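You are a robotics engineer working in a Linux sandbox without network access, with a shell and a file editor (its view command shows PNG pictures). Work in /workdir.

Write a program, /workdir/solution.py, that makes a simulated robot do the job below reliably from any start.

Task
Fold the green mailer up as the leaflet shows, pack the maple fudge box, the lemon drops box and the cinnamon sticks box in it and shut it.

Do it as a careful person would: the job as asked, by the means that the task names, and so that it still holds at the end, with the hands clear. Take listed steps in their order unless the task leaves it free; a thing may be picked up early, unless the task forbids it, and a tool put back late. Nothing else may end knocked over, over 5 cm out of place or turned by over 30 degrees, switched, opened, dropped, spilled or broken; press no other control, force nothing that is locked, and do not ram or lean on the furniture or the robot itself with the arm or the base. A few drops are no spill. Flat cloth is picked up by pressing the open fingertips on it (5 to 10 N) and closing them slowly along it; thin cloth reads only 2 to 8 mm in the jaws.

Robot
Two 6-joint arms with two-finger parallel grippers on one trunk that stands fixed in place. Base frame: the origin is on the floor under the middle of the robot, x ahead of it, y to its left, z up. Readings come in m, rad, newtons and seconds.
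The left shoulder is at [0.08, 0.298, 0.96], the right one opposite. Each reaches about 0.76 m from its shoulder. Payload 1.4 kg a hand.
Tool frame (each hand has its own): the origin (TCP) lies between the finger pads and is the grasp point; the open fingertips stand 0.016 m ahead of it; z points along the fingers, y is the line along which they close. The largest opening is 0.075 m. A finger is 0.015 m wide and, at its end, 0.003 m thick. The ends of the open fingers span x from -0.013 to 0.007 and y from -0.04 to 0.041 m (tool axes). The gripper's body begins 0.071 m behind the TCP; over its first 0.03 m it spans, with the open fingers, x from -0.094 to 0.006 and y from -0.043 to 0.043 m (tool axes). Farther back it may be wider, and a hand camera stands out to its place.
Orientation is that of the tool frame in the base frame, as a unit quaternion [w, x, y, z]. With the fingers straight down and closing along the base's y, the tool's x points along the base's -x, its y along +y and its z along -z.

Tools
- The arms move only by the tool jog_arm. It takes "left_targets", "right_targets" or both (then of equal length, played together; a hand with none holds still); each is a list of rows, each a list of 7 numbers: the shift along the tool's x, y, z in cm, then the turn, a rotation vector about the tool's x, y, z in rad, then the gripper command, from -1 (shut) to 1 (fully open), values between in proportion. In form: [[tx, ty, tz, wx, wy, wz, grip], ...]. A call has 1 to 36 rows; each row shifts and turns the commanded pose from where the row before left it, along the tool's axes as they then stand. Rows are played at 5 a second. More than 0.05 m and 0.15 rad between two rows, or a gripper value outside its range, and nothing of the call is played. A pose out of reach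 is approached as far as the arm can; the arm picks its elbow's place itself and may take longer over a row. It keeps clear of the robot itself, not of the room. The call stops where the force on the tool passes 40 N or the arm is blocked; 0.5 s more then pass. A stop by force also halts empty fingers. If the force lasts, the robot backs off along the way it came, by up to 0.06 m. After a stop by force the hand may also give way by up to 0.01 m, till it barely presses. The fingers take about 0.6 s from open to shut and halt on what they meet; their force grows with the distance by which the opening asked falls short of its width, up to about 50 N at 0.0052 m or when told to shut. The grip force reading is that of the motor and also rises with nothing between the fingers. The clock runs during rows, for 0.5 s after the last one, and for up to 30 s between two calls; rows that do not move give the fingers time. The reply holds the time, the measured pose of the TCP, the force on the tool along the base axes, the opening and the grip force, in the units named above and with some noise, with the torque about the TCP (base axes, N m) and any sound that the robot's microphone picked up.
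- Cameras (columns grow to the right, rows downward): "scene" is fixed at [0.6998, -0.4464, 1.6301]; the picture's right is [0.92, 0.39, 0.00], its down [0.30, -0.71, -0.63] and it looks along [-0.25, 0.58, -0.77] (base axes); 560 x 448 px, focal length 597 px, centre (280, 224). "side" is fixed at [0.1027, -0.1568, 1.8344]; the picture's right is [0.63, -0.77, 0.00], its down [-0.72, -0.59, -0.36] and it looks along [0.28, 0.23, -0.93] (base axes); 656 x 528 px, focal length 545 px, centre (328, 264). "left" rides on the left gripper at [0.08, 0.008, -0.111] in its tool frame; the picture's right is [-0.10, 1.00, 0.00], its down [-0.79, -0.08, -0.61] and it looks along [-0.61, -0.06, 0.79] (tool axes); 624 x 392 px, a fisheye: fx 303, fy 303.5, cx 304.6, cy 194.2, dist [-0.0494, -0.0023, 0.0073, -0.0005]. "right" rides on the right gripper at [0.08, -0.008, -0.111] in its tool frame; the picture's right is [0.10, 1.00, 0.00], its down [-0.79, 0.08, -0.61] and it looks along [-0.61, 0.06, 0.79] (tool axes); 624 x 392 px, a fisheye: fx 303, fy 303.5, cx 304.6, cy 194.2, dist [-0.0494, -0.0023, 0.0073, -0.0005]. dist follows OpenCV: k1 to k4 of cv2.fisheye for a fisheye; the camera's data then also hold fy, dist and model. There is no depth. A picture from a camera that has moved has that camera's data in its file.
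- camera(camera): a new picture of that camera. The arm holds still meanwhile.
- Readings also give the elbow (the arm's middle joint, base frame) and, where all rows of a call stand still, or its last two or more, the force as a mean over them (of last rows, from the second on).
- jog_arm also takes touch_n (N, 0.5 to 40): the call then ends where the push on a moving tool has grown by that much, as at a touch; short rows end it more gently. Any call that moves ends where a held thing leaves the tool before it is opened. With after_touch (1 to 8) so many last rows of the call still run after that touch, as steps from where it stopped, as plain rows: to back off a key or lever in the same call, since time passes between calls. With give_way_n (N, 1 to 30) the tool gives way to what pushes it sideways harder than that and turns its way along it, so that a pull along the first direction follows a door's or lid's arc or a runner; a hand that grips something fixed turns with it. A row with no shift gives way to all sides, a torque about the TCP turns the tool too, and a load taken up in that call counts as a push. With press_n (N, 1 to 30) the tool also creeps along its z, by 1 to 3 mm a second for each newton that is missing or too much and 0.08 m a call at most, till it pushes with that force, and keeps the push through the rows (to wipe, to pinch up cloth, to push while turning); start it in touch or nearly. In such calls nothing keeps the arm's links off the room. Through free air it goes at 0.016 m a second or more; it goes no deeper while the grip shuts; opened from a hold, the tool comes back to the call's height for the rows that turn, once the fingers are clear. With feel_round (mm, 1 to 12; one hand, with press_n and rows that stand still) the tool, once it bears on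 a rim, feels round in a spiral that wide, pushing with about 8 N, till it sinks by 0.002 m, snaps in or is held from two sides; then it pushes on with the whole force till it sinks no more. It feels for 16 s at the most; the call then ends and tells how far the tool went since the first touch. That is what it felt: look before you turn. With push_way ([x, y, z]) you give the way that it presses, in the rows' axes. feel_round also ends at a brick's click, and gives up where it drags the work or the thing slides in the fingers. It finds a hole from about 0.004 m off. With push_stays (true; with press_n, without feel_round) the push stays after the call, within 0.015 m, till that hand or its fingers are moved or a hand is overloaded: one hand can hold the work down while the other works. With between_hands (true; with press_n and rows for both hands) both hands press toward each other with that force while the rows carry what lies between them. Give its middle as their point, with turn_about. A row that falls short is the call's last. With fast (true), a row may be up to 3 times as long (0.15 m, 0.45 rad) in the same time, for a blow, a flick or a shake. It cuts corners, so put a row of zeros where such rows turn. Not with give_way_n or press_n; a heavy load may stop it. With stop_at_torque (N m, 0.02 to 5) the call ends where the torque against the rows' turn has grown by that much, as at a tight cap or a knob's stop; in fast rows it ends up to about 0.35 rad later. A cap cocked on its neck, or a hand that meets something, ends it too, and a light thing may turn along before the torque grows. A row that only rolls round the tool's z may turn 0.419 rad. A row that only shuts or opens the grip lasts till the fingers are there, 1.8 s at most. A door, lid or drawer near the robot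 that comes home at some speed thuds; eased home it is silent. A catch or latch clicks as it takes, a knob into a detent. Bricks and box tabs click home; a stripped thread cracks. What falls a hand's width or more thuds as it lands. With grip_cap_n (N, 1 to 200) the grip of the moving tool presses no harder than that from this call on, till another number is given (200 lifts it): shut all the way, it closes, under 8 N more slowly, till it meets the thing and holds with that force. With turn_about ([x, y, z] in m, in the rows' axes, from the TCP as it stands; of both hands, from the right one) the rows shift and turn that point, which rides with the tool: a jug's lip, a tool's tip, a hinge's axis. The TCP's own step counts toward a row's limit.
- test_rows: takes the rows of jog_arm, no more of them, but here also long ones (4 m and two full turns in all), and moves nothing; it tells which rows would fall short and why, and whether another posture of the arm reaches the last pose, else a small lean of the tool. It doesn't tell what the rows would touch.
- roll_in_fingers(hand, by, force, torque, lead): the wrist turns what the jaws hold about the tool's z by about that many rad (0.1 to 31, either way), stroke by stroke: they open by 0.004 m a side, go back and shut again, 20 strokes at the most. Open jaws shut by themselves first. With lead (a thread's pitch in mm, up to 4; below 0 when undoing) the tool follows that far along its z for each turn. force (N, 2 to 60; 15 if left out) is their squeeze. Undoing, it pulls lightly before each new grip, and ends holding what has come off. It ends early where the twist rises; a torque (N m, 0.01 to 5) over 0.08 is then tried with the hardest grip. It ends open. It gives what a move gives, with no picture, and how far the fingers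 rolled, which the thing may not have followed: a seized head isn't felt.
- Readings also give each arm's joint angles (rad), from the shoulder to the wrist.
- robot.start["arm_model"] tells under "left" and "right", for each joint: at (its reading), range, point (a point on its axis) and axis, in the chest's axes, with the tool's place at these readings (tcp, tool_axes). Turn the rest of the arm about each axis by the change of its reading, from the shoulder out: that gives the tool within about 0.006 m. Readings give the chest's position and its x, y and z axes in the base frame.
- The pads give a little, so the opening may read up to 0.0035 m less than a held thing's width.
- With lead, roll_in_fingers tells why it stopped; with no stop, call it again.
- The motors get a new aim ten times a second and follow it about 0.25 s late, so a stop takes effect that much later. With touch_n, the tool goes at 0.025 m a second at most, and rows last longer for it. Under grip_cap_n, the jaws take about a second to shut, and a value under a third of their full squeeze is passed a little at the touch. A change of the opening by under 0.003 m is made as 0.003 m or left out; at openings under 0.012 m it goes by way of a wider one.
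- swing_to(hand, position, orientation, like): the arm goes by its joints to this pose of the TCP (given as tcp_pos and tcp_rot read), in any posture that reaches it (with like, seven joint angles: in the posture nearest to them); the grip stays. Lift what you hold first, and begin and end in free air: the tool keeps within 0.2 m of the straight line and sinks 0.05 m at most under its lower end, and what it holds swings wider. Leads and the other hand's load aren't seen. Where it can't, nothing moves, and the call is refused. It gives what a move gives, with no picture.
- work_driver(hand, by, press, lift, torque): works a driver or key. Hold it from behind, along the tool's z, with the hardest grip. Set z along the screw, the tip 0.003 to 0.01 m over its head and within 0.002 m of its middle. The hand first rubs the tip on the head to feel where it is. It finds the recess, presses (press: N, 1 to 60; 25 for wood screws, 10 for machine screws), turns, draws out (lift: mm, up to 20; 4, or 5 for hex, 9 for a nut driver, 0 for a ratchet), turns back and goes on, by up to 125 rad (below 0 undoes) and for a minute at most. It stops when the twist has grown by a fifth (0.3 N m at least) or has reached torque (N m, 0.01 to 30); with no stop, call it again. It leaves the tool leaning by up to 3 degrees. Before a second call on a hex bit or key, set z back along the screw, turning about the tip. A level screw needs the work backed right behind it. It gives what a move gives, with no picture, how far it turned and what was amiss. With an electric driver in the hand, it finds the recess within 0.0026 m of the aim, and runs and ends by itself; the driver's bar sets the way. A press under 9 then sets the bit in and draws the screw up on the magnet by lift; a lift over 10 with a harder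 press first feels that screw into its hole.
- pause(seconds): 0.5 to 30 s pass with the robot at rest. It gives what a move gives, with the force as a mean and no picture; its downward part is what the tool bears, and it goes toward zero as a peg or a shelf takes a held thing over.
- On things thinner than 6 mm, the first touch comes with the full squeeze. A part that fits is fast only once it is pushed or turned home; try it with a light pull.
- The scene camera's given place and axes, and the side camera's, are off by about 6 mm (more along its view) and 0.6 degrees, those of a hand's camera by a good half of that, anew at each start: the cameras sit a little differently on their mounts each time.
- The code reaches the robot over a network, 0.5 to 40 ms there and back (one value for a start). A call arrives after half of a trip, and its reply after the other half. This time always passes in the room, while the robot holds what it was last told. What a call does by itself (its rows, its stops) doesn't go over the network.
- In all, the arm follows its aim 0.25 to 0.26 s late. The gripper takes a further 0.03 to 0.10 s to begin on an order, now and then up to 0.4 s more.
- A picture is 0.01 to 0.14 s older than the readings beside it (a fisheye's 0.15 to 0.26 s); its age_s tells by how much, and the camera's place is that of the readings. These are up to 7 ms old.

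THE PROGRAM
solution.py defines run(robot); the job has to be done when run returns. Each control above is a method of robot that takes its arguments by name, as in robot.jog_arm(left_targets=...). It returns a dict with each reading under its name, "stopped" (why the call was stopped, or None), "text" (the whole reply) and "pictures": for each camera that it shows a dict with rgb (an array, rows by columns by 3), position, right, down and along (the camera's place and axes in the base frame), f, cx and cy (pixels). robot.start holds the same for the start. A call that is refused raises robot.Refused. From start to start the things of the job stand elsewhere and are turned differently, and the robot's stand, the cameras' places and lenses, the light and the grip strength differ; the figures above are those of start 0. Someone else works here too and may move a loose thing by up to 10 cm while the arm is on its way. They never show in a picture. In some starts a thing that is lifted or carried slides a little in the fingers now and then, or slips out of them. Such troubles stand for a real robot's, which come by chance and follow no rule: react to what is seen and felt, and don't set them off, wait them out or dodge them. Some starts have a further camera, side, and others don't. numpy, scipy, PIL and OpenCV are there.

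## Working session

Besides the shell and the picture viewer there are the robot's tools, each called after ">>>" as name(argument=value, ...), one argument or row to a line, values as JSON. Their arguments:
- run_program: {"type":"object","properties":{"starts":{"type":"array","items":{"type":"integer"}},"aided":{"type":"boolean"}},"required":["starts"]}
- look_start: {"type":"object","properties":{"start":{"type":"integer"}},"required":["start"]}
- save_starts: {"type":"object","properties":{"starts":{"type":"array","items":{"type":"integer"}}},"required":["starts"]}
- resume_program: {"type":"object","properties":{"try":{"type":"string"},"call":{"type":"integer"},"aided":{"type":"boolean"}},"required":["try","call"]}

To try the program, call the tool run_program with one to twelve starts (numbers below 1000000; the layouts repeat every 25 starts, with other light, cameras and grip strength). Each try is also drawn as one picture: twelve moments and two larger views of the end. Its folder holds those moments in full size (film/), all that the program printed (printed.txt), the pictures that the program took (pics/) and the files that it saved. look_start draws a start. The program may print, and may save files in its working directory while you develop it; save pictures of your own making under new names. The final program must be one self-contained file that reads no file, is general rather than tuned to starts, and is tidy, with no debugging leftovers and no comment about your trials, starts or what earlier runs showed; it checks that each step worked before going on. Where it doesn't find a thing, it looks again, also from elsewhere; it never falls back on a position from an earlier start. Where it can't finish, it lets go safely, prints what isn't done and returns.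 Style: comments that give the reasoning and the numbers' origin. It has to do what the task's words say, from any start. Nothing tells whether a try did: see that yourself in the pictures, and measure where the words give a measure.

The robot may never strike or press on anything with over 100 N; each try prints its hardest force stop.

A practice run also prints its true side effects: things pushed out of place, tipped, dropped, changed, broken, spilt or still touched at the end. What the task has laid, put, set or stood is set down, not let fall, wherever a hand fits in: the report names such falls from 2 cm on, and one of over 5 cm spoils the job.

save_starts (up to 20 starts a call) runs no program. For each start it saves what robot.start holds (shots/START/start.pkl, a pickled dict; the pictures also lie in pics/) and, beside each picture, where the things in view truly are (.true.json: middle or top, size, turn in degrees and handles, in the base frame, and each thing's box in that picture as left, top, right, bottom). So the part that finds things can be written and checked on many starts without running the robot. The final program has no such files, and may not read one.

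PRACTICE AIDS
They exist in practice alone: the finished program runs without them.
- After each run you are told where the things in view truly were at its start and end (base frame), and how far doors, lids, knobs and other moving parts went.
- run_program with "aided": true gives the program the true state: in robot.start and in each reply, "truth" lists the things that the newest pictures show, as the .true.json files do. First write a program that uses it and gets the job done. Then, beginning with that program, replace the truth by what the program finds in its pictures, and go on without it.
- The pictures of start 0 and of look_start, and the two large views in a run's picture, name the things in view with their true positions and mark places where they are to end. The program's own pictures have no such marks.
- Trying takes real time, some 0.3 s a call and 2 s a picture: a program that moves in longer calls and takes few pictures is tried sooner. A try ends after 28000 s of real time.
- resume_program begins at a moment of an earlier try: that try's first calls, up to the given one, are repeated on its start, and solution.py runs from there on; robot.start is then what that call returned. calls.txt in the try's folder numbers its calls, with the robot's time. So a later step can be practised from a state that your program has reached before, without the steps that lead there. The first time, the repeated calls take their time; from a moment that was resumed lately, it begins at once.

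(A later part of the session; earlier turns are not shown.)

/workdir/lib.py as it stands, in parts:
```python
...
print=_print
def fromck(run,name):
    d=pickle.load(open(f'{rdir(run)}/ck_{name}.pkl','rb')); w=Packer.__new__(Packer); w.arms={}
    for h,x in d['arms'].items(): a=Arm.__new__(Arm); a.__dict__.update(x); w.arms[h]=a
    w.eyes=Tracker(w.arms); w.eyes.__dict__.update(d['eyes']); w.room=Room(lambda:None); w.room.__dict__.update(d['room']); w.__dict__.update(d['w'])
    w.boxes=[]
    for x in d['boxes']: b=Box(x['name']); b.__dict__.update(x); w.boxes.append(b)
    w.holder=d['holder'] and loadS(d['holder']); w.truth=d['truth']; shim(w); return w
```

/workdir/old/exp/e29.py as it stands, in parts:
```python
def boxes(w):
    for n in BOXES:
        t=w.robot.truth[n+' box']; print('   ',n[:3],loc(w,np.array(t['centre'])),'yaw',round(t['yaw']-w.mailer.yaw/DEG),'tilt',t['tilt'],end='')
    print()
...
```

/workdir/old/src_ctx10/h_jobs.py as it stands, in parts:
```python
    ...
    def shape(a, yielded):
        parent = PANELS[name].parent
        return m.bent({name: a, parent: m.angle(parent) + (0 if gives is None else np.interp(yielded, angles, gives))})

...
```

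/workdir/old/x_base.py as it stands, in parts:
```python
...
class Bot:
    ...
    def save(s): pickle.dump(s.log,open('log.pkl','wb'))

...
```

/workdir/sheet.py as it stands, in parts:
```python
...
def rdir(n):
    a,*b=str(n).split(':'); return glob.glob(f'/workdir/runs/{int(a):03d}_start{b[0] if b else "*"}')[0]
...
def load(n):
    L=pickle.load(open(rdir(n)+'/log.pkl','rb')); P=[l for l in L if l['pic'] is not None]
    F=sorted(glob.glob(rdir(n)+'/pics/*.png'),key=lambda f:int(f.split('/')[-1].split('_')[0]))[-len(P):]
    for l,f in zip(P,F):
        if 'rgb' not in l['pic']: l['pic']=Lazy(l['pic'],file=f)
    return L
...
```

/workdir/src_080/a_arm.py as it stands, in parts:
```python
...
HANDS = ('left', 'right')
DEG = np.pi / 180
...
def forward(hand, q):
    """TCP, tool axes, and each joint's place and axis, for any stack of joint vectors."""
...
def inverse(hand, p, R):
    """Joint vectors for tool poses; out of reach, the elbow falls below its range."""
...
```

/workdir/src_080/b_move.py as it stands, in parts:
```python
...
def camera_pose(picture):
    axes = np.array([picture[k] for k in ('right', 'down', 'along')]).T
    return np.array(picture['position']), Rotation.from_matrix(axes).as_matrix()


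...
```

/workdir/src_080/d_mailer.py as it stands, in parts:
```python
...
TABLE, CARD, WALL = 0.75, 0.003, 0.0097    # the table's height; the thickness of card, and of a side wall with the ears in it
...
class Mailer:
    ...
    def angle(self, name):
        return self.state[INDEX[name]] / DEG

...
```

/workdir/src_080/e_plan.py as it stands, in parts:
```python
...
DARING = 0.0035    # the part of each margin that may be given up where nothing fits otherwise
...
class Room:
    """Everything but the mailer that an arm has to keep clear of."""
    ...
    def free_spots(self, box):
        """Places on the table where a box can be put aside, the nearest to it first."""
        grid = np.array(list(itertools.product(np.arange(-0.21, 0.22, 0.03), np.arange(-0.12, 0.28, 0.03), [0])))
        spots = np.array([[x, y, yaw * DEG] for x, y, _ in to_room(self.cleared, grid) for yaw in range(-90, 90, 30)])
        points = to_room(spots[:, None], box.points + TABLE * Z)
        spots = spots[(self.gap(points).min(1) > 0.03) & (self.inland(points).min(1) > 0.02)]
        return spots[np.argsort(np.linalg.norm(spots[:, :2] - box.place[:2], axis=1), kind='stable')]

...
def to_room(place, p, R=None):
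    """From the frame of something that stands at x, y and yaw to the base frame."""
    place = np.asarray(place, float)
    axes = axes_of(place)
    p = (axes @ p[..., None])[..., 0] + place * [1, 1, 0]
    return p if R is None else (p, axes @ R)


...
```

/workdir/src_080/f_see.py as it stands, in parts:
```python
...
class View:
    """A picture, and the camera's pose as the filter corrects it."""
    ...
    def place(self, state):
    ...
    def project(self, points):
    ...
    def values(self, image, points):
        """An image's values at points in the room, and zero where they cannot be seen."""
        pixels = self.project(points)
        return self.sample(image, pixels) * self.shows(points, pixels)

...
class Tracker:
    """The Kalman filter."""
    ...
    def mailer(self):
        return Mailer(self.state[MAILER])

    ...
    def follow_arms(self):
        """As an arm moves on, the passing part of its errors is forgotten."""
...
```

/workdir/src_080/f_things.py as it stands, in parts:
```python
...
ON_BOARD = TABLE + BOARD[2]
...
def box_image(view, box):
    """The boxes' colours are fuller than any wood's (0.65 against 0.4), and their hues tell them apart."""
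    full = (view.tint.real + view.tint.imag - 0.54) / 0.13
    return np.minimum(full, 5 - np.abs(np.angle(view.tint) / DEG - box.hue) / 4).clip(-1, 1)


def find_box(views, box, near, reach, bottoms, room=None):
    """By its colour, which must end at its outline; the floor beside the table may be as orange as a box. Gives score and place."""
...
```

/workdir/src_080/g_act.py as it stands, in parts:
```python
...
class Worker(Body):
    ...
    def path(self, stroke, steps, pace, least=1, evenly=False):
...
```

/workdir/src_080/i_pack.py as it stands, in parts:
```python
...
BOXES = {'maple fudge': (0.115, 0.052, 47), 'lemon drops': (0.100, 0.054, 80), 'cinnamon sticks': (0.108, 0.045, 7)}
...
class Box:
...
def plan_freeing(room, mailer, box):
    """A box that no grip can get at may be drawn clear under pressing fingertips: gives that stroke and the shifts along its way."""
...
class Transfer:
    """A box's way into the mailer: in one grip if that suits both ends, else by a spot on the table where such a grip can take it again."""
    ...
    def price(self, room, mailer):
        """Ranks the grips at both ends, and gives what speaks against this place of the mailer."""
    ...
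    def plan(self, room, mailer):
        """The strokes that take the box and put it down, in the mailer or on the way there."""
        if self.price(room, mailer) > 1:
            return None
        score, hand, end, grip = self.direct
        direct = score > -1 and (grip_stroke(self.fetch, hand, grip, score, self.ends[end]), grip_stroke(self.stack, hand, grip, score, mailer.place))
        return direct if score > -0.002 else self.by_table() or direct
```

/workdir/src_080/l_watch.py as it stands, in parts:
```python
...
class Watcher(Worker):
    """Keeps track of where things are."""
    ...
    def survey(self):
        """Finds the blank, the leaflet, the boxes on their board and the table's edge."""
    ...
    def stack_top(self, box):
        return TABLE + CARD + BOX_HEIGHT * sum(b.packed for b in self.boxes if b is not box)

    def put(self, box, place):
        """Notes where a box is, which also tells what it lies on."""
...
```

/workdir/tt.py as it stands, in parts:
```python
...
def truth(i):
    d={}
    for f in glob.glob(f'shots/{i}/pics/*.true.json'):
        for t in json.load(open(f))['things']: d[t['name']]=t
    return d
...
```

```bash
cd /workdir; cat src/f_things.py; ls runs/081_start117/pics | head -60 | tr '\n' ' '; ls runs/081_start117/pics | tail -30 | tr '\n' ' '
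```

```text
# ------------------------------------------------- finding things on the table
def sweep(views, images, model, weights, centre, reach, cell, yaws, room=None):
    """Lays a model's points at every place of a grid, and sums the images' weighted values there. Gives the best sum and its place."""
    n, m = int(reach / cell), int(np.linalg.norm(model[:, :2], axis=1).max() / cell) + 1
    grid = centre[:2] + cell * np.mgrid[-n - m:n + m + 1, -n - m:n + m + 1].transpose(1, 2, 0)
    heights, level = np.unique(np.round(model[:, 2] / cell) * cell if np.ptp(model[:, 2]) > 0.02 else model[:, 2], return_inverse=True)
    layers = [sum(view.values(image, np.dstack([grid, np.full(grid.shape[:2], z)])) for view, image in zip(views, images)) for z in heights]
    off_table = 0 if room is None else room.inland(np.dstack([grid, 0 * grid[..., 0]])[m:-m, m:-m]) < 0.01
    best = -np.inf, None
    for yaw in yaws:
        cells = m + np.round(model @ turn(yaw * Z).T / cell).astype(int)
        sums = sum(w * layers[k][i:i + 2 * n + 1, j:j + 2 * n + 1] for w, k, (i, j, _) in zip(weights, level, cells)) - 9 * off_table
        i, j = np.unravel_index(sums.argmax(), sums.shape)
        if sums[i, j] > best[0]:
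            best = sums[i, j], np.r_[grid[m + i, m + j], yaw]
    return best


def search(views, images, model, weights, centre, reach, cell, yaws, room=None):
    _, place = sweep(views, images, model, weights, centre, reach, cell, yaws, room)
    return sweep(views, images, model, weights, place, 1.5 * cell, cell / 3, place[2] + (yaws[1] - yaws[0]) * np.linspace(-1, 1, 9))


def contrast(inside, outside):
    """A model that scores 1 for each view in which an image is 1 at some points and -1 at others."""
    return np.vstack([inside, outside]), np.r_[np.full(len(inside), 0.5 / len(inside)), np.full(len(outside), -0.5 / len(outside))]


def outline(length, width, z, step=0.01):
    """Points round a rectangle, and the way outward at each."""
    parts = [(np.c_[np.linspace(-a, a, 2 + int(2 * a / step)), np.full(2 + int(2 * a / step), b)][1:-1] @ turn(k * np.pi / 2 * Z)[:2], k)
             for k, (a, b) in enumerate([(length / 2, width / 2), (width / 2, length / 2)] * 2)]
    return np.vstack([p for p, _ in parts]) + z * Z, np.vstack([0 * p + turn(k * np.pi / 2 * Z)[1] for p, k in parts])


def find_mailer(views, mailer, reach, yaws):
    """Wherever it stands, all of the card must look green."""
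    own = mailer.placed()
    model = np.vstack([(0.85 * panel.corners + 0.15 * panel.middle) @ own.frames[name][0].T + own.frames[name][1] for name, panel in PANELS.items()])
    images = [np.clip((view.green - 0.15) / 0.1, -1, 1) for view in views]
    weights = np.full(len(model), 1 / len(model))
    if not own.state[6:].round(1).any():    # round a flat blank, nothing is green
        ring = np.unique(np.round((RIM[::3, 2:5] + 0.025 * RIM[::3, 8:11]) / 0.01), axis=0) * 0.01 + TABLE * Z
        model, weights = contrast(model, ring[own.gap(ring, PANELS) > 0.015])
    return search(views, images, model, weights, mailer.place, reach, 0.012, yaws)


# The leaflet is 0.42 by 0.3 m and leans back on a stand. It is known by its three rows of green drawings.
LEAFLET_LEAN = turn(-29.3 * DEG * X)


def leaflet_block(place):
    return np.r_[place[:2], TABLE], axes_of(place) @ LEAFLET_LEAN, np.array([-0.222, -0.008, -0.1]), np.array([0.222, 0.12, 0.31])


def find_leaflet(views, mailer):
    drawings = [[x + dx, 0, z] for x in (-137, -3, 133) for z in (48, 134, 217) for dx in (-12, 12)]
    paper = [[x, 0, z] for x in (-200, -70, 65, 200) for z in (48, 134, 217)] + [[x, 0, 275] for x in (-137, -3, 133)]
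    model = contrast(*(np.array(points) / 1000 @ LEAFLET_LEAN.T + TABLE * Z for points in (drawings, paper)))
    images = [np.where(view.green > 0.08, 1 - view.covered(mailer), -1.0 * (np.abs(view.tint) < 0.13)) for view in views]
    return search(views, images, *model, mailer.place, 0.55, 0.015, np.arange(-180, 180, 6) * DEG)


BOARD = (0.15, 0.26, 0.016)    # that the boxes lie on
ON_BOARD = TABLE + BOARD[2]


def find_board(views, near):
    """It is lighter than the table."""
    images = [np.clip(4 * np.log((view.light + 10) / 135), -1.5, 1.5) for view in views]
    rim, out = outline(*BOARD[:2], ON_BOARD)
    return search(views, images, *contrast(rim - 0.006 * out, rim + 0.008 * out), near, 0.13, 0.006, np.arange(0, 180, 4) * DEG)


def find_table_edges(views, mailer, yaw, width=1.05):
    """The table's front, left and right edge, each as a point and the way onto the table."""
    images = [view.like(0.25 + 0.17j, 0.15) for view in views]    # its dark wood
    right, back, _ = turn(yaw * Z).T

    def sharpness(feet, way, along, first, last):
        lines = feet[:, None] + np.linspace(first, last, 50)[:, None] * along
        return sum(np.mean(view.values(image, lines + 0.008 * way) - view.values(image, lines - 0.008 * way), 1) / 2 for view, image in zip(views, images))
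    depths = ((mailer.rims() - mailer.origin) @ back).min() - np.arange(0, 0.12, 0.003)
    scores = sharpness(mailer.origin + depths[:, None] * back, back, right, -0.3, 0.4)
    depth = depths[scores.argmax() if scores.max() > 0.25 else 0]    # where no edge shows, the table may end right at the blank
    middles = mailer.origin + np.arange(-0.28, 0.28, 0.003)[:, None] * right
    middle = middles[np.argmax(sum(sharpness(middles - width / 2 * way, way, back, depth, depth + 0.55) for way in (right, -right)))]
    return [(mailer.origin + depth * back, back), *((middle - (width / 2 - 0.02) * way, way) for way in (right, -right))]


def box_image(view, box):
    """The boxes' colours are fuller than any wood's (0.65 against 0.4), and their hues tell them apart."""
    full = (view.tint.real + view.tint.imag - 0.54) / 0.13
    return np.minimum(full, 5 - np.abs(np.angle(view.tint) / DEG - box.hue) / 4).clip(-1, 1)


def find_box(views, box, near, reach, bottoms, room=None):
    """By its colour, which must end at its outline; the floor beside the table may be as orange as a box. Gives score and place."""
    images = [cv2.morphologyEx(box_image(view, box), cv2.MORPH_CLOSE, np.ones((5, 5))) for view in views]    # closes the lettering
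    inside = np.array(list(itertools.product(np.linspace(-0.9, 0.9, 11), np.linspace(-0.8, 0.8, 5), [0]))) * box.half
    model, weights = contrast(inside, outline(box.length + 0.018, box.width + 0.018, 0)[0])
    return max((search(views, images, model + (z + 0.7 * BOX_HEIGHT) * Z, weights, near, reach, 0.006, np.arange(0, 180, 8) * DEG, room)
                for z in bottoms), key=lambda found: found[0])


def face_outlines(box, eye):
    """Points round those faces of a box that are turned to an eye, and the way outward at each; all in the box's own frame.

    At a low angle, the window's glare turns the top white; the sides that show then keep their colour."""
    faces = [(BOX_HEIGHT * Z, np.eye(3), box.length, box.width)]
    for way, length in ((X, box.width), (-X, box.width), (Y, box.length), (-Y, box.length)):
        if (eye - way * box.half) @ way > 0.015:
            faces.append((way * box.half + BOX_HEIGHT / 2 * Z, np.array([np.cross(Z, way), Z, way]), length, BOX_HEIGHT))
    return np.hstack([np.array(outline(*size, 0, 0.003)) @ axes + [[middle], [0 * Z]] for middle, axes, *size in faces])


def colour_steps(view, image, box, inner, outer):
    """What each pair of points adds to a box's score, which is 1 if its colour ends sharply all round its top."""
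    inside, outside = (view.sample(image, view.project(points)) for points in (inner, outer))
    return np.maximum(inside - outside, 0) * 0.003 / (box.length + box.width) / 4


def fit_box(view, box, place):
    """Moves the outlines of a box that lies level onto the edge of its colour. Gives the score and the place."""
    image, (rim, out) = box_image(view, box), face_outlines(box, (view.eye - np.r_[place[:2], box.bottom]) @ axes_of(place))
    moves, best = np.array(list(itertools.product(range(-3, 4), range(-3, 4), range(-2, 3)))) * [1, 1, 10], 0
    for gap in (0.005, 0.003, 0.0015):
        places = place + gap * moves
        inner, on, outer = (to_room(places[:, None], rim + s * gap * out + box.bottom * Z) for s in (-1, 0, 1))
        scores = (view.shows(on) * colour_steps(view, image, box, inner, outer)).sum(1)
        place = places[np.argmax(scores - 0.002 * np.abs(moves / [1, 1, 5]).sum(1))]
        best = max(best, scores.max())
    return best, place


def fit_held(view, box, stroke):
    """How far a box lies in the jaws from where a stroke has it, in the box's own frame. Gives the score and that shift."""
    p, R, _, _ = view.tool
    origin, axes = p + R @ stroke.tip, R @ stroke.R.T
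    image, (rim, out) = box_image(view, box), face_outlines(box, (view.eye - origin) @ axes)
    shifts = np.array(list(itertools.product(range(-30, 31, 2), (-2, 0, 2), range(-8, 9, 2)))) / 1000
    best = -1, None
    for pitch in (-6, -3, 0, 3, 6):
        inner, outer = (origin + (shifts[:, None] + (rim + s * 0.002 * out) @ turn(pitch * DEG * Y).T) @ axes.T for s in (-1, 1))
        scores = colour_steps(view, image, box, inner, outer).sum(1) - np.abs(shifts) @ [1, 1, 2] - 0.003 * abs(pitch)
        best = max(best, (scores.max(), shifts[scores.argmax()]), key=lambda found: found[0])
    return best
000_left.json 000_left.png 000_right.json 000_right.png 000_scene.json 000_scene.png 000_side.json 000_side.png 005_left.json 005_left.png 009_left.json 009_left.png 014_right.json 014_right.png 018_right.json 018_right.png 020_scene.json 020_scene.png 021_side.json 021_side.png 025_left.json 025_left.png 029_left.json 029_left.png 032_left.json 032_left.png 038_right.json 038_right.png 042_right.json 042_right.png 045_right.json 045_right.png 051_left.json 051_left.png 054_left.json 054_left.png 075_scene.json 075_scene.png 076_side.json 076_side.png 078_left.json 078_left.png 082_left.json 082_left.png 085_left.json 085_left.png 111_scene.json 111_scene.png 112_side.json 112_side.png 114_left.json 114_left.png 117_left.json 117_left.png 121_left.json 121_left.png 138_scene.json 138_scene.png 139_side.json 139_side.png 734_scene.json 734_scene.png 735_side.json 735_side.png 737_right.json 737_right.png 743_right.json 743_right.png 744_scene.json 744_scene.png 745_side.json 745_side.png 748_right.json 748_right.png 749_scene.json 749_scene.png 750_side.json 750_side.png 753_right.json 753_right.png 754_scene.json 754_scene.png 755_side.json 755_side.png 758_right.json 758_right.png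 759_scene.json 759_scene.png 760_side.json 760_side.png 
```

```bash
cd /workdir; cat mkt.sh mk.sh x_run.py; sed -n 1,145p src/dbg.py | grep -n "def \|pickle" | head -40; grep -n "def views" -A14 src/g_act.py; grep -n "cinnamon\|maple\|lemon\|relocate\|DARING\|free" runs/077_start67/printed.txt | cut -c1-160 | tail -40
```

```text
# usage: mkt.sh UNTIL [run:start/ckpt ...]
cd /workdir; (cat x_run.py; echo "def main(w): whole(w,'$1')") > x_t.py; shift; sh mk.sh x_t.py "$@"
# usage: mk.sh exp.py [run:start/ckpt ...]
cd /workdir; cat src/[a-w]_*.py src/dbg.py $1 > solution.py; shift
for s in "$@"; do D=$(python -c "from sheet import rdir;print(rdir('${s%/*}'))"); echo "CK.append('$(base64 -w0 $D/ck_${s#*/}.pkl)')" >> solution.py; echo $(basename $D) $(grep "CKPT ${s#*/} " $D/notes.txt); done
python -c "import ast;ast.parse(open('solution.py').read())"
def verr(w,st):
    t=tm(w.robot); m=Mailer(st[MAILER]); fr=LOG[-1]['fresh']; ab=lambda n:n.replace('front ear ','fe').replace('back ear ','be').replace(' ','')
    return str(((m.place-t.place)*[1e3,1e3,1/DEG]).round())+' '+' '.join(f"{ab(n)}:{t.angle(n):.0f}>{m.angle(n):.0f}" for n in CREASES if abs(t.angle(n)-m.angle(n))>4 and tname(n) in fr and n[:3]!='top')
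def judged(w,k,f,main):
    if w.robot.truth: say(f"   {w.robot.n} see{k} {f.found.sum()}/{len(f.found)}{'' if f.matches else ' NO'}{'' if all(map(f.sure_of,main)) else ' ??'}",[f'{n} {f.state[INDEX[n]]/DEG:.0f}' for n in main],verr(w,f.state),'|',angs(w.robot))
    else: say(f"   {w.robot.n} see{k} {f.found.sum()}/{len(f.found)}{'' if f.matches else ' NO'}{'' if all(map(f.sure_of,main)) else ' ??'}",[f'{n} {f.state[INDEX[n]]/DEG:.0f}' for n in main])
def aimed(w,box,score,p):
    if not w.robot.truth: return
    b=true_box(w.robot.truth,box.name); say('     aim',round(score,2),((p-b.place)[:2]*1000).round(1),round(((p[2]-b.place[2])/DEG+90)%180-90,1))
Watcher.judged,Watcher.aimed=judged,aimed
_check,_inspect,_locate=Watcher.check,Watcher.inspect,Watcher.locate
def check(w,views):
    h=views[0].name; rel=lambda:loc(w,w.arms[h].pose()[0]); b=rel(); ok=_check(w,views); say('   look',w.robot.n,h,len(views),'' if ok else 'NO MATCH',(rel()-b).round(0),verr(w,w.eyes.state) if w.robot.truth else ''); return ok
def inspect(w,hand,result):
    w.info=dict(before=w.eyes.state.copy(),result=result); _inspect(w,hand,result); w.info=None
def locate(w,box):
    w.info=dict(box=box.name); _locate(w,box); w.info=None
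    if w.robot.truth: b=true_box(w.robot.truth,box.name); say('    ',w.robot.n,box.name,box.packed,'true',loc(w,np.r_[b.place[:2],b.bottom]),round((b.place[2]-w.mailer.yaw)/DEG),'tilt',w.robot.truth[box.name+' box']['tilt'],'err',((box.place-b.place)[:2]*1000).round())
Watcher.check,Watcher.inspect,Watcher.locate=check,inspect,locate
def main(w): whole(w)
2:import pickle
6:    def __init__(s,robot): s.robot=robot; s.start=robot.start; s.Refused=robot.Refused; s.last=robot.start; s.truth={}; s.note(robot.start); s.n=0; s.keys=set()
7:    def note(s,r):
9:    def __getattr__(s,k):
11:        def g(**kw):
19:    def ang(s): return {k[13:]:t['now'] for k,t in s.truth.items() if 'now' in t and abs(t['now'])>0.3}
20:    def frame(s):
22:def savelog(): pickle.dump(LOG,open('log.pkl','wb'))
23:def tname(n):
26:def true_mailer(tr,fresh=None):
32:        def el(n,sg):
51:def tm(robot): return true_mailer(robot.truth,LOG[-1]['fresh'] if LOG else [t['name'] for t in robot.start.get('truth') or []])
52:def angs(robot):
56:def cmp(w,tag=''):
59:def sync(w,pose=True):
65:def loc(w,p): m=w.mailer; return (m.axes.T@(p-m.origin)*1000).round(1)
67:def say(*a):
70:def print(*a,**k):
73:def _note(w,tag,stroke,step):
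79:def _played(w,paths):
88:def _v(w,cameras):
94:def true_box(tr,n):
96:def snap(w,*c):
98:def ckpt(w,name,**extra):
102:    pickle.dump(d,open(f'ck_{name}.pkl','wb')); say('CKPT',name,'call',w.robot.n,'clock',w.reply.get('clock'),'wall',round(time.time()-T0))
104:def restore(w):
106:    d=min((pickle.loads(base64.b64decode(c)) for c in CK),key=lambda d:sum(np.linalg.norm(d['arms'][h]['pose_read'][0]-w.arms[h].pose_read[0]) for h in HANDS)+abs(d['w'].get('clock',0)-w.robot.start['clock'])*1e-4)
111:def run(robot):
122:def whole(w,until=None):
134:def saveS(S):
136:def loadS(d):
139:def need(ok):
141:def shim(w):
106:    def views(self, cameras):
107-        if set(cameras) & set(HANDS):
108-            self.wait(0.5)    # a hand camera's picture is up to 0.26 s old
109-        self.eyes.follow_arms()
110-        return [View(name, self.picture(name), self.arms, self.eyes.state) for name in cameras if name in self.cameras]
111-
112-    def view_from(self, hands, target, distances, aim=0.3, slant=0.0):
113-        """Brings a hand's camera to look at a point, so many rad beyond its own fingertips. Gives that hand, if any has room."""
114-        options = np.tile(spread(-Z, 50, 12, 12), (len(distances), 1, 1))
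115-        sight = turn([0, aim, 0]) @ unit(-LENS * [1, 0, 1])
116-        tips = LENS * [1, 0, 1] + np.repeat(distances, len(options) // len(distances))[:, None] * sight
117-        step, strokes = Step(target, FULL_OPEN, self.mailer), []
118-        for hand in hands:
119-            effort = 0.0005 * np.abs(inverse(hand, *step.pose(options, tips)) - self.arms[hand].q_read).sum(1)
120-            job = Job([step], options, tips, effort + slant * (1 + (options @ sight)[:, 2]))
```

```bash
cd /workdir; cat runs/081_start117/pics/005_left.json | head -c 900; echo; sed -n 1,105p src/g_act.py; grep -n "class View" -A32 src/f_see.py
```

```text
{"position": [0.1705, 0.3669, 1.1477], "right": [-0.414, 0.9091, 0.0456], "down": [0.4201, 0.1463, 0.8956], "along": [0.8076, 0.3899, -0.4425], "f": 303.0, "cx": 304.6, "cy": 194.2, "fy": 303.5, "dist": [-0.0494, -0.0023, 0.0073, -0.0005], "model": "fisheye", "age_s": 0.18}


# ------------------------------------------------------------------ acting
class Worker(Body):
    """Moves the arms through the room and plays planned strokes."""

    def __init__(self, robot):
        super().__init__(robot)
        self.room, self.eyes = Room(self.keep_in_touch), Tracker(self.arms)
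        self.cameras = list(robot.start['pictures'])
        self.holder = None    # the stroke by which a hand holds the mailer

    @property
    def mailer(self):
        return self.eyes.mailer

    def bulk(self, hand):
        return arm_bulk(hand, self.arms[hand].joints(), self.arms[hand].width)

    def free_hands(self):
        return [other(self.holder.hand)] if self.holder else HANDS

    def travel(self, hand, q, opening=None):
        """Takes an arm through free air to a posture, and checks that it has got there."""
        arm = self.arms[hand]
        opening = arm.opening if opening is None else opening
        for _ in range(3):    # where a row falls short, the way is planned anew from there
            if arm.lost:
                self.recover(hand)
            way = route(self.room, hand, inverse(hand, *arm.wanted), q, max(opening, arm.width), self.mailer, self.bulk(other(hand)), arm.carried)
            arm.trim = np.zeros(6)
            went = self.play({hand: [(*forward(hand, x)[:2], opening, NO_FORCE) for x in way]})
            if self.stopped:
                raise Failed(f'the {hand} arm was stopped on its way')
            if np.linalg.norm(arm.pose()[0] - arm.wanted[0]) < 0.04 if went else np.abs(arm.joints() - q).max() < 0.08:
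                return
            arm.lost |= went
        raise Failed(f'the {hand} arm has not arrived')

    def park(self, hand):
        if np.abs(self.arms[hand].q_read - PARK[hand]).max() > 0.2:
            self.travel(hand, PARK[hand])

    def begin(self, stroke):
        """Brings the hand to the first step of a stroke; the other arm makes way if it has to."""
        hand, first = stroke.hand, stroke.steps[0]
        if not self.holder and apart(stroke.bulk(), self.bulk(other(hand))) < 0.06:
            self.park(other(hand))
        self.travel(hand, stroke.joints(first), 0.0 if first.shut else first.opening)

    def path(self, stroke, steps, pace, least=1, evenly=False):
        arm, path, axes = self.arms[stroke.hand], [], turn(stroke.place[2] * Z)
        for step in steps:
            p, R = stroke.pose(step)
            force = axes @ step.force
            wrench = np.r_[force, np.cross(to_room(stroke.place, step.point) - p, force) + axes @ step.torque]
            path += arm.line(p + stroke.shift, R, 0.0 if step.shut else step.opening, wrench, pace, least, path[-1] if path else None, evenly)
        return path

    def follow(self, stroke, steps, pace=0.008, least=1, **options):
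        return self.play({stroke.hand: self.path(stroke, steps, pace, least)}, **options)

    def allowed(self, stroke, steps):
        """Whether the robot would play these steps in full. A push is asked for as a pose that may lie too near the trunk."""
        arm = copy.copy(self.arms[stroke.hand])
        rows = [row for waypoint in self.path(stroke, steps, 1) for row in arm.rows(*waypoint)]
        return stroke.hand + ' hand would fall short' not in self.robot.test_rows(**{stroke.hand + '_targets': rows[:36]})

    def miss(self, stroke, step):
        """How far the stroke's tool point is from where a step has it, in the base frame."""
        tip = stroke.tip * [1, step.opening / 2, 1]
        (p0, R0), (p1, R1) = self.arms[stroke.hand].pose(), stroke.pose(step)
        return p1 + R1 @ tip - p0 - R0 @ tip

    def settle(self, stroke, step, within=0.002):
        """Brings the tool point home in free air, against the joints' friction. Tells whether it has got there."""
        for _ in range(5):
            self.follow(stroke, [step, step])    # the wrist takes a moment longer to come to rest
            if np.linalg.norm(self.miss(stroke, step) + stroke.shift) < within:
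                return True
            self.arms[stroke.hand].correct(0.6)
        return False

    def track(self, stroke, steps, pace=0.006, rows=2, most=1.0, **options):
        """Follows steps in short calls, making up after each for what the load held the arm back."""
        path = self.path(stroke, steps, pace, 1, True)
        for k in range(0, len(path), rows):
            # card that gives way between the jaws counts as a lost load, which is no reason to give up
            if not self.play({stroke.hand: path[k:k + rows]}, **options) and 'held thing' not in str(self.stopped):
                return False
            self.arms[stroke.hand].correct(0.6, most)
        return True

    def advance(self, stroke, arc, most=1.0, lag=1.0, **options):
        """Follows a stroke's own steps under load. A hand that is stopped, or held back too far, backs out the way it came."""
        for step in arc:
            went = self.track(stroke, [step], 0.008, most=most, **options)
            self.note('arc', stroke, step)
            if not went or np.linalg.norm(self.miss(stroke, step) + stroke.shift) > lag:
                passed = stroke.steps[:stroke.steps.index(step)]
                nearest = np.argmin([np.linalg.norm(self.miss(stroke, s)) for s in passed])
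                self.arms[stroke.hand].trim = np.zeros(6)
                self.follow(stroke, [s.but(force=0 * Z, torque=0 * Z) for s in passed[max(nearest, 1)::-1]], least=2)
                raise Failed('the hand was held up')

17:class View:
18-    """A picture, and the camera's pose as the filter corrects it."""
19-
20-    def __init__(self, name, picture, arms, state):
21-        self.name, self.data = name, picture
22-        r, g, b = np.moveaxis(gaussian_filter(picture['rgb'].astype(np.float32), (0.7, 0.7, 0)), -1, 0)
23-        self.light = (r + g + b) / 3
24-        self.excess = g - (r + b) / 2
25-        self.green = (g - r) / (self.light + 15)    # card about 0.4, grey 0, wood below 0
26-        self.tint = (r - g + 1j * (g - b)) / (np.maximum(r, g) + 8)    # the colour without its brightness
27-        self.read = arms[name].seat if name in HANDS else camera_pose(picture)
28-        self.arms = {hand: (arm.q_read - arm.slack(), arm.width) for hand, arm in arms.items()}
29-        self.carried = arms[name].carried if name in HANDS else None
30-        self.place(state)
31-        self.depth = self.robot_depth()
32-
33-    def like(self, tint, within):
34-        """From 1 for a colour down to -1 for any that is so far from it."""
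35-        return np.clip(3 - 4 * np.abs(self.tint - tint) / within, -1, 1).astype(np.float32)
36-
37-    def place(self, state):
38-        self.joints = {hand: q + state[LASTING[hand]] + state[PASSING[hand]] for hand, (q, _) in self.arms.items()}
39-        p, R = self.read
40-        if self.name in HANDS:
41-            self.tool = forward(self.name, self.joints[self.name])
42-            p, R = self.tool[0] + self.tool[1] @ p, self.tool[1] @ R
43-        mount = state[MOUNT[self.name]]
44-        self.eye, self.axes = p + R @ mount[:3], R @ turn(mount[3:])
45-
46-    def project(self, points):
47-        d = self.data
48-        x, y, z = np.moveaxis((points - self.eye) @ self.axes, -1, 0)
49-        if 'dist' not in d:
```

View /workdir/runs/081_start117/pics/759_scene.png

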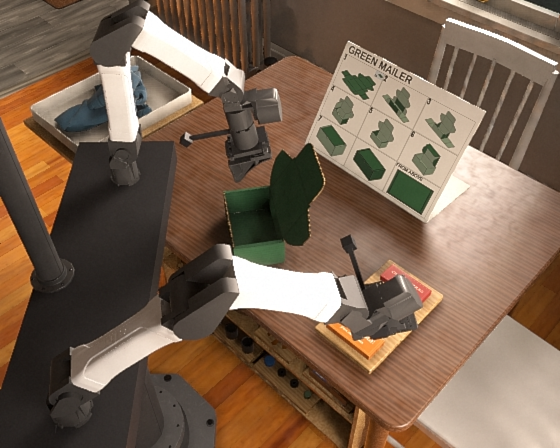

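```bash
cd /workdir; cat > replay.py <<'E'
from lib import *
import json,glob,os,time
from PIL import Image
def pic(f):
    d=json.load(open(f[:-4]+'.json')); d['rgb']=np.array(Image.open(f).convert('RGB')); return d
def surveyed(run,donor):
    "a Packer whose survey is made from a final run's pictures"
    D=rdir(run); files=sorted(glob.glob(D+'/pics/*.png')); w=fromck(donor,'survey')
    w.eyes=Tracker(w.arms); w.room=Room(lambda:None); w.boxes=[Box(n) for n in BOXES]
    cams=[os.path.basename(f)[4:-4] for f in files if os.path.basename(f).startswith('000')]; w.cameras=cams
    queue=[f for f in files if not os.path.basename(f).startswith('000')]
    for a in w.arms.values(): a.lead=np.zeros(6); a.error=np.zeros(6)
    def setarm(h,q): a=w.arms[h]; a.q_read=q; a.pose_read=forward(h,q)[:2]
    def travel(h,q,opening=None): setarm(h,q)
    def views(cameras):
        out=[]
        for n in cameras:
            if n not in cams: continue
            f=queue.pop(0); assert f.endswith(n+'.png'),(f,n); p=pic(f)
            if n in HANDS:
                eye,ax=camera_pose(p); R=ax@w.arms[n].seat[1].T; setarm(n,inverse(n,eye-R@w.arms[n].seat[0],R))
            w.eyes.follow_arms(); out.append(View(n,p,w.arms,w.eyes.state))
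        return out
    w.travel=travel; w.views=views
    Watcher.survey(w); w.queue=queue
    return w
def show(w):
    print('mailer',w.mailer.place.round(3),[ (b.name,b.place.round(3),b.bottom) for b in w.boxes])
    print({k:(v[0].round(3),round(np.arctan2(v[1][1,0],v[1][0,0])/DEG)) for k,v in w.room.blocks.items()}); print(w.room.edges,w.room.cleared)
if __name__=='__main__':
    import sys
    w=surveyed(sys.argv[1],sys.argv[2]); show(w)
    pickle.dump((w.room.blocks,w.room.edges,w.room.cleared,[(b.place,b.bottom) for b in w.boxes]),open('room%s.pkl'%sys.argv[1][3:],'wb'))
E
export OMP_NUM_THREADS=1; (time python replay.py 81:117 77:67) > o1.txt 2>&1 & (python replay.py 81:116 79:141) > o2.txt 2>&1; wait; cat o1.txt o2.txt
```

```text
survey 2.27 [np.float64(1.85), np.float64(2.52), np.float64(3.68)]
mailer [0.327 0.265 -1.169] [('maple fudge', array([0.565, -0.085, 2.374]), 0.766), ('lemon drops', array([0.633, -0.017, 2.409]), 0.766), ('cinnamon sticks', array([0.691, 0.039, 2.339]), 0.766)]
{'leaflet': (array([0.632, 0.405, 0.75]), -51), 'board': (array([0.633, -0.023, 0.75]), 135), 'maple fudge': (array([0.565, -0.085, 0.766]), 136), 'lemon drops': (array([0.633, -0.017, 0.766]), 138), 'cinnamon sticks': (array([0.691, 0.039, 0.766]), 134), 'L': (array([0.015, 0.577, 0.75]), -45), 'R': (array([0.764, -0.173, 0.75]), 135)}
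[(array([0.2015, 0.1396, 0.75]), array([0.7071, 0.7071, 0])), (array([0.03244, 0.5589, 0.75]), array([0.7071, -0.7071, 0])), (array([0.7466, -0.1553, 0.75]), array([-0.7071, 0.7071, 0]))] [0.3266 0.2647 -1.169]

real	0m2.129s
user	0m1.946s
sys	0m0.128s
survey 2.99 [np.float64(1.7), np.float64(2.4), np.float64(3.25)]
mailer [0.315 0.301 -1.133] [('maple fudge', array([0.539, -0.063, 2.374]), 0.766), ('lemon drops', array([0.607, 0.007, 2.339]), 0.766), ('cinnamon sticks', array([0.665, 0.063, 2.339]), 0.766)]
{'leaflet': (array([0.6, 0.471, 0.75]), -48), 'board': (array([0.605, 0.003, 0.75]), 135), 'maple fudge': (array([0.539, -0.063, 0.766]), 136), 'lemon drops': (array([0.607, 0.007, 0.766]), 134), 'cinnamon sticks': (array([0.665, 0.063, 0.766]), 134), 'L': (array([-0.001, 0.617, 0.75]), -45), 'R': (array([0.748, -0.132, 0.75]), 135)}
[(array([0.1744, 0.1606, 0.75]), array([0.7071, 0.7071, 0])), (array([0.01637, 0.5994, 0.75]), array([0.7071, -0.7071, 0])), (array([0.7305, -0.1148, 0.75]), array([-0.7071, 0.7071, 0]))] [0.3148 0.301 -1.133]
```

```bash
cd /workdir; cat > t91.py <<'E'
from lib import *
import time,sys
def setup(run,donor,pl,boxes):
    w=fromck(donor,'C'); w.room.blocks,w.room.edges,w.room.cleared,_=pickle.load(open(f'room{run}.pkl','rb')); w.room.daring=0
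    w.eyes.state[[0,1,5]]=pl[0],pl[1],pl[2]*DEG
    for b,p in zip(w.boxes,boxes): w.put(b,np.array([p[0],p[1],p[2]*DEG]))
    return w
def report(w):
    m=w.mailer
    for lv,b in enumerate(w.boxes):
        t=time.time(); T=Transfer(m,b,lv); pr=T.price(w.room,m); 
        print(b.name,b.bottom,'price',round(pr,4),'direct',T.direct[:2],{h:(T.fetching[h].max().round(4),T.stacking[h].max().round(4)) for h in HANDS},round(time.time()-t,1))
        t=time.time(); p=T.plan(w.room,m); print('  plan',p and [(s.hand,round(s.score,4),s.place.round(3)) for s in p],round(time.time()-t,1), len(T.around.free_spots(b)))
        t=time.time(); p=plan_freeing(w.room,m,b); print('  free',p and (p[0].hand,p[1][-1]),round(time.time()-t,1))
def w117(): return setup(117,'77:67',(0.366,0.197,-80),[(0.581,-0.098,135),(0.643,-0.035,135),(0.706,0.027,135)])
def w116(): return setup(116,'79:141',(0.331,0.205,-58),[(0.478,0.313,-97),(0.607,0.007,134),(0.665,0.063,134)])
if __name__=='__main__':
    w=eval('w%s()'%sys.argv[1]); report(w); w.room.daring=DARING; print('daring'); report(w)
E
export OMP_NUM_THREADS=1; python t91.py 117 > o1.txt 2>&1 & python t91.py 116 > o2.txt 2>&1; wait; cat o1.txt o2.txt; cat shots/17/pics/000_scene.true.json 2>/dev/null | python -c "
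import json,sys
for t in json.load(sys.stdin):
    if 'box' in t['name'] or 'board' in t['name']: print(t)" | cut -c1-250
```

```text
maple fudge 0.766 price 0.0141 direct (np.float64(-1.0), 'right') {'left': (np.float64(0.004), np.float64(0.0039)), 'right': (np.float64(0.0048), np.float64(-0.0049))} 0.1
  plan [('left', np.float64(0.003), array([0.581, -0.098, 5.498])), ('left', np.float64(0.003), array([0.548, 0.358, -1.047]))] 0.8 411
  free None 0.7
lemon drops 0.766 price 0.0152 direct (np.float64(-0.0033933856232026397), 'left') {'left': (np.float64(0.0028), np.float64(0.0093)), 'right': (np.float64(-1.0), np.float64(0.0027))} 0.1
  plan [('left', np.float64(0.0016), array([0.643, -0.035, 2.356])), ('left', np.float64(0.0016), array([0.548, 0.358, 2.094]))] 0.9 440
  free None 0.2
cinnamon sticks 0.766 price 1.012 direct (np.float64(-1.0), 'right') {'left': (np.float64(-1.0), np.float64(0.012)), 'right': (np.float64(-1.0), np.float64(0.0104))} 0.2
  plan None 0.0 449
  free None 0.1
daring
maple fudge 0.766 price 0.0141 direct (np.float64(-1.0), 'right') {'left': (np.float64(0.0075), np.float64(0.0039)), 'right': (np.float64(0.0083), np.float64(-0.0049))} 0.1
  plan [('left', np.float64(0.0065), array([0.581, -0.098, 5.498])), ('left', np.float64(0.0065), array([0.548, 0.358, -1.047]))] 0.9 411
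  free None 0.8
lemon drops 0.766 price 0.0117 direct (np.float64(-0.0033933856232026397), 'left') {'left': (np.float64(0.0063), np.float64(0.0093)), 'right': (np.float64(-1.0), np.float64(0.0038))} 0.1
  plan [('left', np.float64(0.0028), array([0.643, -0.035, 2.356])), ('left', np.float64(0.0028), array([0.532, 0.319, 1.571]))] 0.7 440
  free None 0.2
cinnamon sticks 0.766 price 1.012 direct (np.float64(-1.0), 'right') {'left': (np.float64(-1.0), np.float64(0.012)), 'right': (np.float64(-1.0), np.float64(0.0104))} 0.1
  plan None 0.0 449
  free None 0.1
maple fudge 0.75 price 0.0172 direct (np.float64(-1.0), 'right') {'left': (np.float64(0.0008), np.float64(0.0039)), 'right': (np.float64(-1.0), np.float64(-1.0))} 0.1
  plan [('left', np.float64(0.0008), array([0.478, 0.313, -1.693])), ('left', np.float64(0.0008), array([0.491, 0.35, -1.047]))] 0.4 496
  free None 1.6
lemon drops 0.766 price 0.013 direct (np.float64(-0.0009850650786247805), 'left') {'left': (np.float64(0.003), np.float64(0.0093)), 'right': (np.float64(-1.0), np.float64(-0.0012))} 0.1
  plan [('left', np.float64(-0.001), array([0.607, 0.007, 5.48])), ('left', np.float64(-0.001), array([0.331, 0.205, -1.012]))] 0.0 312
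  free None 0.2
cinnamon sticks 0.766 price 0.009 direct (np.float64(0.003000000000000054), 'left') {'left': (np.float64(0.003), np.float64(0.012)), 'right': (np.float64(-1.0), np.float64(0.0048))} 0.1
  plan [('left', np.float64(0.003), array([0.665, 0.063, 5.48])), ('left', np.float64(0.003), array([0.331, 0.205, -1.012]))] 0.0 319
  free None 0.2
daring
maple fudge 0.75 price 0.0141 direct (np.float64(-1.0), 'right') {'left': (np.float64(0.0043), np.float64(0.0039)), 'right': (np.float64(-1.0), np.float64(-1.0))} 0.1
  plan [('left', np.float64(0.0043), array([0.478, 0.313, -1.693])), ('left', np.float64(0.0043), array([0.503, 0.323, -1.047]))] 0.2 496
  free None 1.3
lemon drops 0.766 price 0.0115 direct (np.float64(-0.0006242856298019413), 'left') {'left': (np.float64(0.0065), np.float64(0.0093)), 'right': (np.float64(-1.0), np.float64(0.0001))} 0.1
  plan [('left', np.float64(-0.0006), array([0.607, 0.007, 5.48])), ('left', np.float64(-0.0006), array([0.331, 0.205, -1.012]))] 0.0 312
  free None 0.2
cinnamon sticks 0.766 price 0.0055 direct (np.float64(0.006465372092232862), 'left') {'left': (np.float64(0.0065), np.float64(0.012)), 'right': (np.float64(-1.0), np.float64(0.0071))} 0.1
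  plan [('left', np.float64(0.0065), array([0.665, 0.063, 5.48])), ('left', np.float64(0.0065), array([0.331, 0.205, -1.012]))] 0.0 319
  free None 0.2Traceback (most recent call last):
  File "<string>", line 4, in <module>
    if 'box' in t['name'] or 'board' in t['name']: print(t)
                ~^^^^^^^^
TypeError: string indices must be integers, not 'str'
```

```bash
cd /workdir; ls shots | tr '\n' ' '; python - <<'E'
from lib import *
for r in ('77:67','76:92','79:141'):
  for ck in ('survey','C'):
    w=fromck(r,ck); print(r,ck,{k:(np.round(v.get('middle',v.get('top')),3).tolist(),v.get('turn')) for k,v in w.truth.items() if 'box' in k or 'board' in k})
E
grep -n "cinnamon\|maple\|lemon\|relocate\|DARING\|free" runs/077_start67/notes.txt | cut -c1-160 | tail -30; sed -n 725,775p runs/081_start117/calls.txt | tr '\n' ';'
```

```text
0 1 10 11 12 13 14 15 16 17 18 19 2 20 21 22 23 24 25 26 27 28 29 3 30 31 32 33 34 35 36 37 38 39 4 5 6 7 8 9 13:relocate []
64:relocate [(['left'], 0.346, 0.216, -92, False)]
223:relocate [(['left'], 0.326, 0.221, -80, False)]
292:   locate maple fudge 0.03 1.9
293:     659 maple fudge False true [364.4 190.3 16] 34 tilt 0 err [-5 21]
294:   locate lemon drops 0.03 1.57
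295:     664 lemon drops False true [313.7 262.8 16] 34 tilt 0 err [-9 18]
296:   locate cinnamon sticks 0.03 2.8
297:     669 cinnamon sticks False true [264.3 336 16] 34 tilt 0 err [-8 20]
298:relocate [(['left'], 0.327, 0.226, -59, False)]
304:--- maple fudge left 4 False
312:   locate maple fudge 0.03 1.21
313:     719 maple fudge False true [191.4 -7.8 0] 87 tilt 0 err [-8 17]
314:--- maple fudge left -1 True
324:   locate maple fudge 0.03 1.94
325:     752 maple fudge True true [13.9 1.5 3] -1 tilt 0 err [-14 15]
327:--- lemon drops left -1 True
337:   locate lemon drops 0.03 2.52
338:     795 lemon drops True true [21.9 4.7 19] -1 tilt 0 err [-11 15]
340:--- cinnamon sticks left 1 True
350:   locate cinnamon sticks 0.03 2.74
351:     836 cinnamon sticks True true [13.5 0.6 35] -1 tilt 0 err [-9 14]
353:relocate [(['left'], 0.306, 0.223, -91, False)]
725 1130.4 s pause;726 1138.9 s pause;727 1146.7 s pause;728 1163.0 s pause;729 1173.5 s pause;730 1181.8 s pause;731 1188.3 s pause;732 1195.3 s pause;733 1202.6 s pause;734 1214.4 s pause;735 1228.8 s pause;736 1244.1 s pause;737 1264.1 s pause;738 1284.9 s pause;739 1305.8 s pause;740 1324.2 s pause;741 1344.6 s pause;742 1363.9 s pause;743 1381.8 s pause;744 1402.3 s pause;745 1422.9 s pause;746 1443.6 s pause;747 1463.0 s pause;748 1483.6 s pause;749 1504.5 s pause;750 1525.5 s pause;751 1546.5 s pause;752 1567.2 s pause;753 1588.1 s pause;754 1609.0 s pause;755 1630.0 s pause;756 1650.8 s pause;757 1671.8 s pause;758 1692.8 s pause;759 1713.7 s pause;760 1734.6 s pause;761 1755.5 s pause;762 1776.5 s pause;763 1797.5 s pause;764 1818.4 s pause;765 1839.3 s pause;766 1860.3 s pause;767 1881.3 s pause;768 1902.3 s pause;769 1923.2 s pause;770 1944.2 s pause;771 1965.2 s pause;772 1986.1 s pause;773 2007.1 s pause;774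 2028.0 s pause;775 2048.9 s pause;Traceback (most recent call last):
  File "<stdin>", line 4, in <module>
    return _wrapfunc(a, 'round', decimals=decimals, out=out)
    return _wrapit(obj, method, *args, **kwds)
    result = getattr(arr, method)(*args, **kwds)
TypeError: unsupported operand type(s) for *: 'NoneType' and 'float'
```

```bash
cd /workdir; python - <<'E'
from PIL import Image
fs=['743_right','748_right','753_right','758_right']
ims=[Image.open(f'runs/081_start117/pics/{f}.png') for f in fs]
W,H=ims[0].size; o=Image.new('RGB',(2*W,2*H))
for k,i in enumerate(ims): o.paste(i,((k%2)*W,(k//2)*H))
o.save('v/a117.png')
E
```

```text
(no output)
```

View /workdir/v/a117.png

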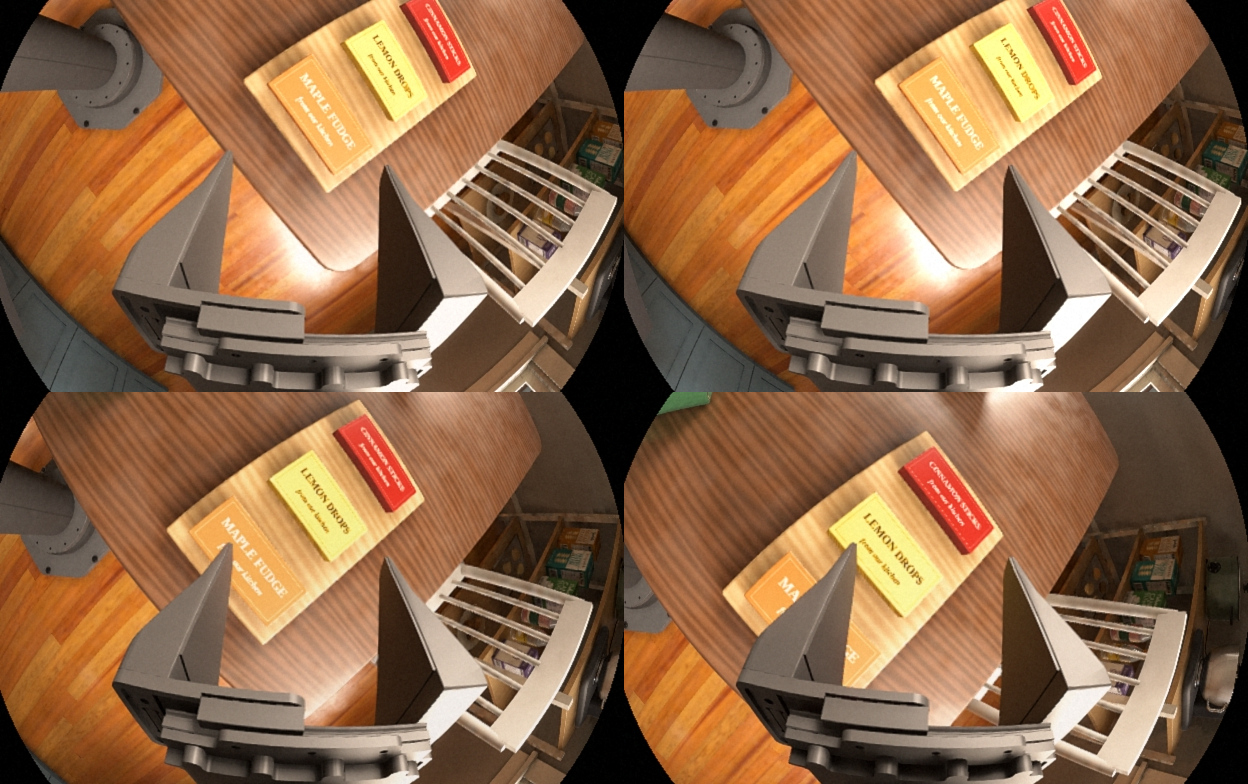

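```bash
cd /workdir; cat > t92.py <<'E'
from replay import *
w=surveyed('81:117','77:67')
def at(w,nums):
    w.queue[:]=[f for f in sorted(glob.glob(rdir('81:117')+'/pics/*.png')) if int(os.path.basename(f)[:3]) in nums]
    return w.views([os.path.basename(f)[4:-4] for f in list(w.queue)])
w.eyes.state[[0,1,5]]=0.366-0.008,0.197+0.018,-80*DEG
ims=[]
for nums,b,reach in (((743,744,745),0,0.03),((748,749,750),0,0.15),((753,754,755),1,0.03),((758,759,760),2,0.03)):
    V=at(w,nums); box=w.boxes[b]
    for z in ([box.bottom] if reach<0.1 else [TABLE,ON_BOARD,w.stack_top(box)]):
        print(nums,box.name,z,find_box(V,box,box.place,reach,[z],w.room),'single',[round(find_box([v],box,box.place,reach,[z],w.room)[0],2) for v in V])
    if b==0 and reach<0.1:
        for v in V:
            im=box_image(v,box); ims.append(np.hstack([v.data['rgb'],np.dstack([((im+1)*127).astype(np.uint8)]*3)]))
            u=v.project(np.r_[box.place[:2],0.782]); print(v.name,u)
            for nm,p in (('box',to_room(box.place,np.array([0.045,0.018,0.782]))),('board',to_room(box.place,np.array([0.0,-0.042,0.766]))),('board2',to_room(box.place,np.array([0.0,0.036,0.766])))):
                x,y=v.project(p).round().astype(int); t=v.tint[y-2:y+3,x-2:x+3].mean(); print('  ',nm,v.data['rgb'][y,x],round(t.real+t.imag,2),round(np.angle(t)/DEG))
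W=max(i.shape[1] for i in ims); Image.fromarray(np.vstack([np.pad(i,((0,0),(0,W-i.shape[1]),(0,0))) for i in ims])).save('v/b117.png')
E
OMP_NUM_THREADS=1 python t92.py
```

```text
survey 2.27 [np.float64(1.85), np.float64(2.52), np.float64(3.68)]
(743, 744, 745) maple fudge 0.766 (np.float64(0.46628193736709117), array([0.5666, -0.09531, 2.374])) single [np.float64(0.35), np.float64(0.2), np.float64(0.19)]
right [299.6 116.1]
   box [252 207 136] 0.43 59
   board [254 182  93] 0.61 52
   board2 [116  71  46] 0.55 30
scene [350.8 331.1]
   box [60 49 41] 0.29 35
   board [84 76 70] 0.16 38
   board2 [169 123  76] 0.51 46
side [438.7 324.4]
   box [219 136  56] 0.74 45
   board [159 121  73] 0.52 52
   board2 [158 123  81] 0.5 48
(748, 749, 750) maple fudge 0.75 (np.float64(0.5852556651083833), array([0.6226, -0.08931, 0.8029])) single [np.float64(0.46), np.float64(0.29), np.float64(0.24)]
(748, 749, 750) maple fudge 0.766 (np.float64(0.5338508653032268), array([0.6126, -0.09531, 0.8378])) single [np.float64(0.45), np.float64(0.29), np.float64(0.24)]
(748, 749, 750) maple fudge 0.753 (np.float64(0.6009437898191752), array([0.6226, -0.08931, 0.8029])) single [np.float64(0.46), np.float64(0.29), np.float64(0.24)]
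(753, 754, 755) lemon drops 0.766 (np.float64(0.8073449904306066), array([0.6326, -0.01731, 2.374])) single [np.float64(0.3), np.float64(0.16), np.float64(0.58)]
(758, 759, 760) cinnamon sticks 0.766 (np.float64(1.321504028984392), array([0.7006, 0.04269, 2.374])) single [np.float64(0.98), np.float64(0.23), np.float64(0.97)]
```

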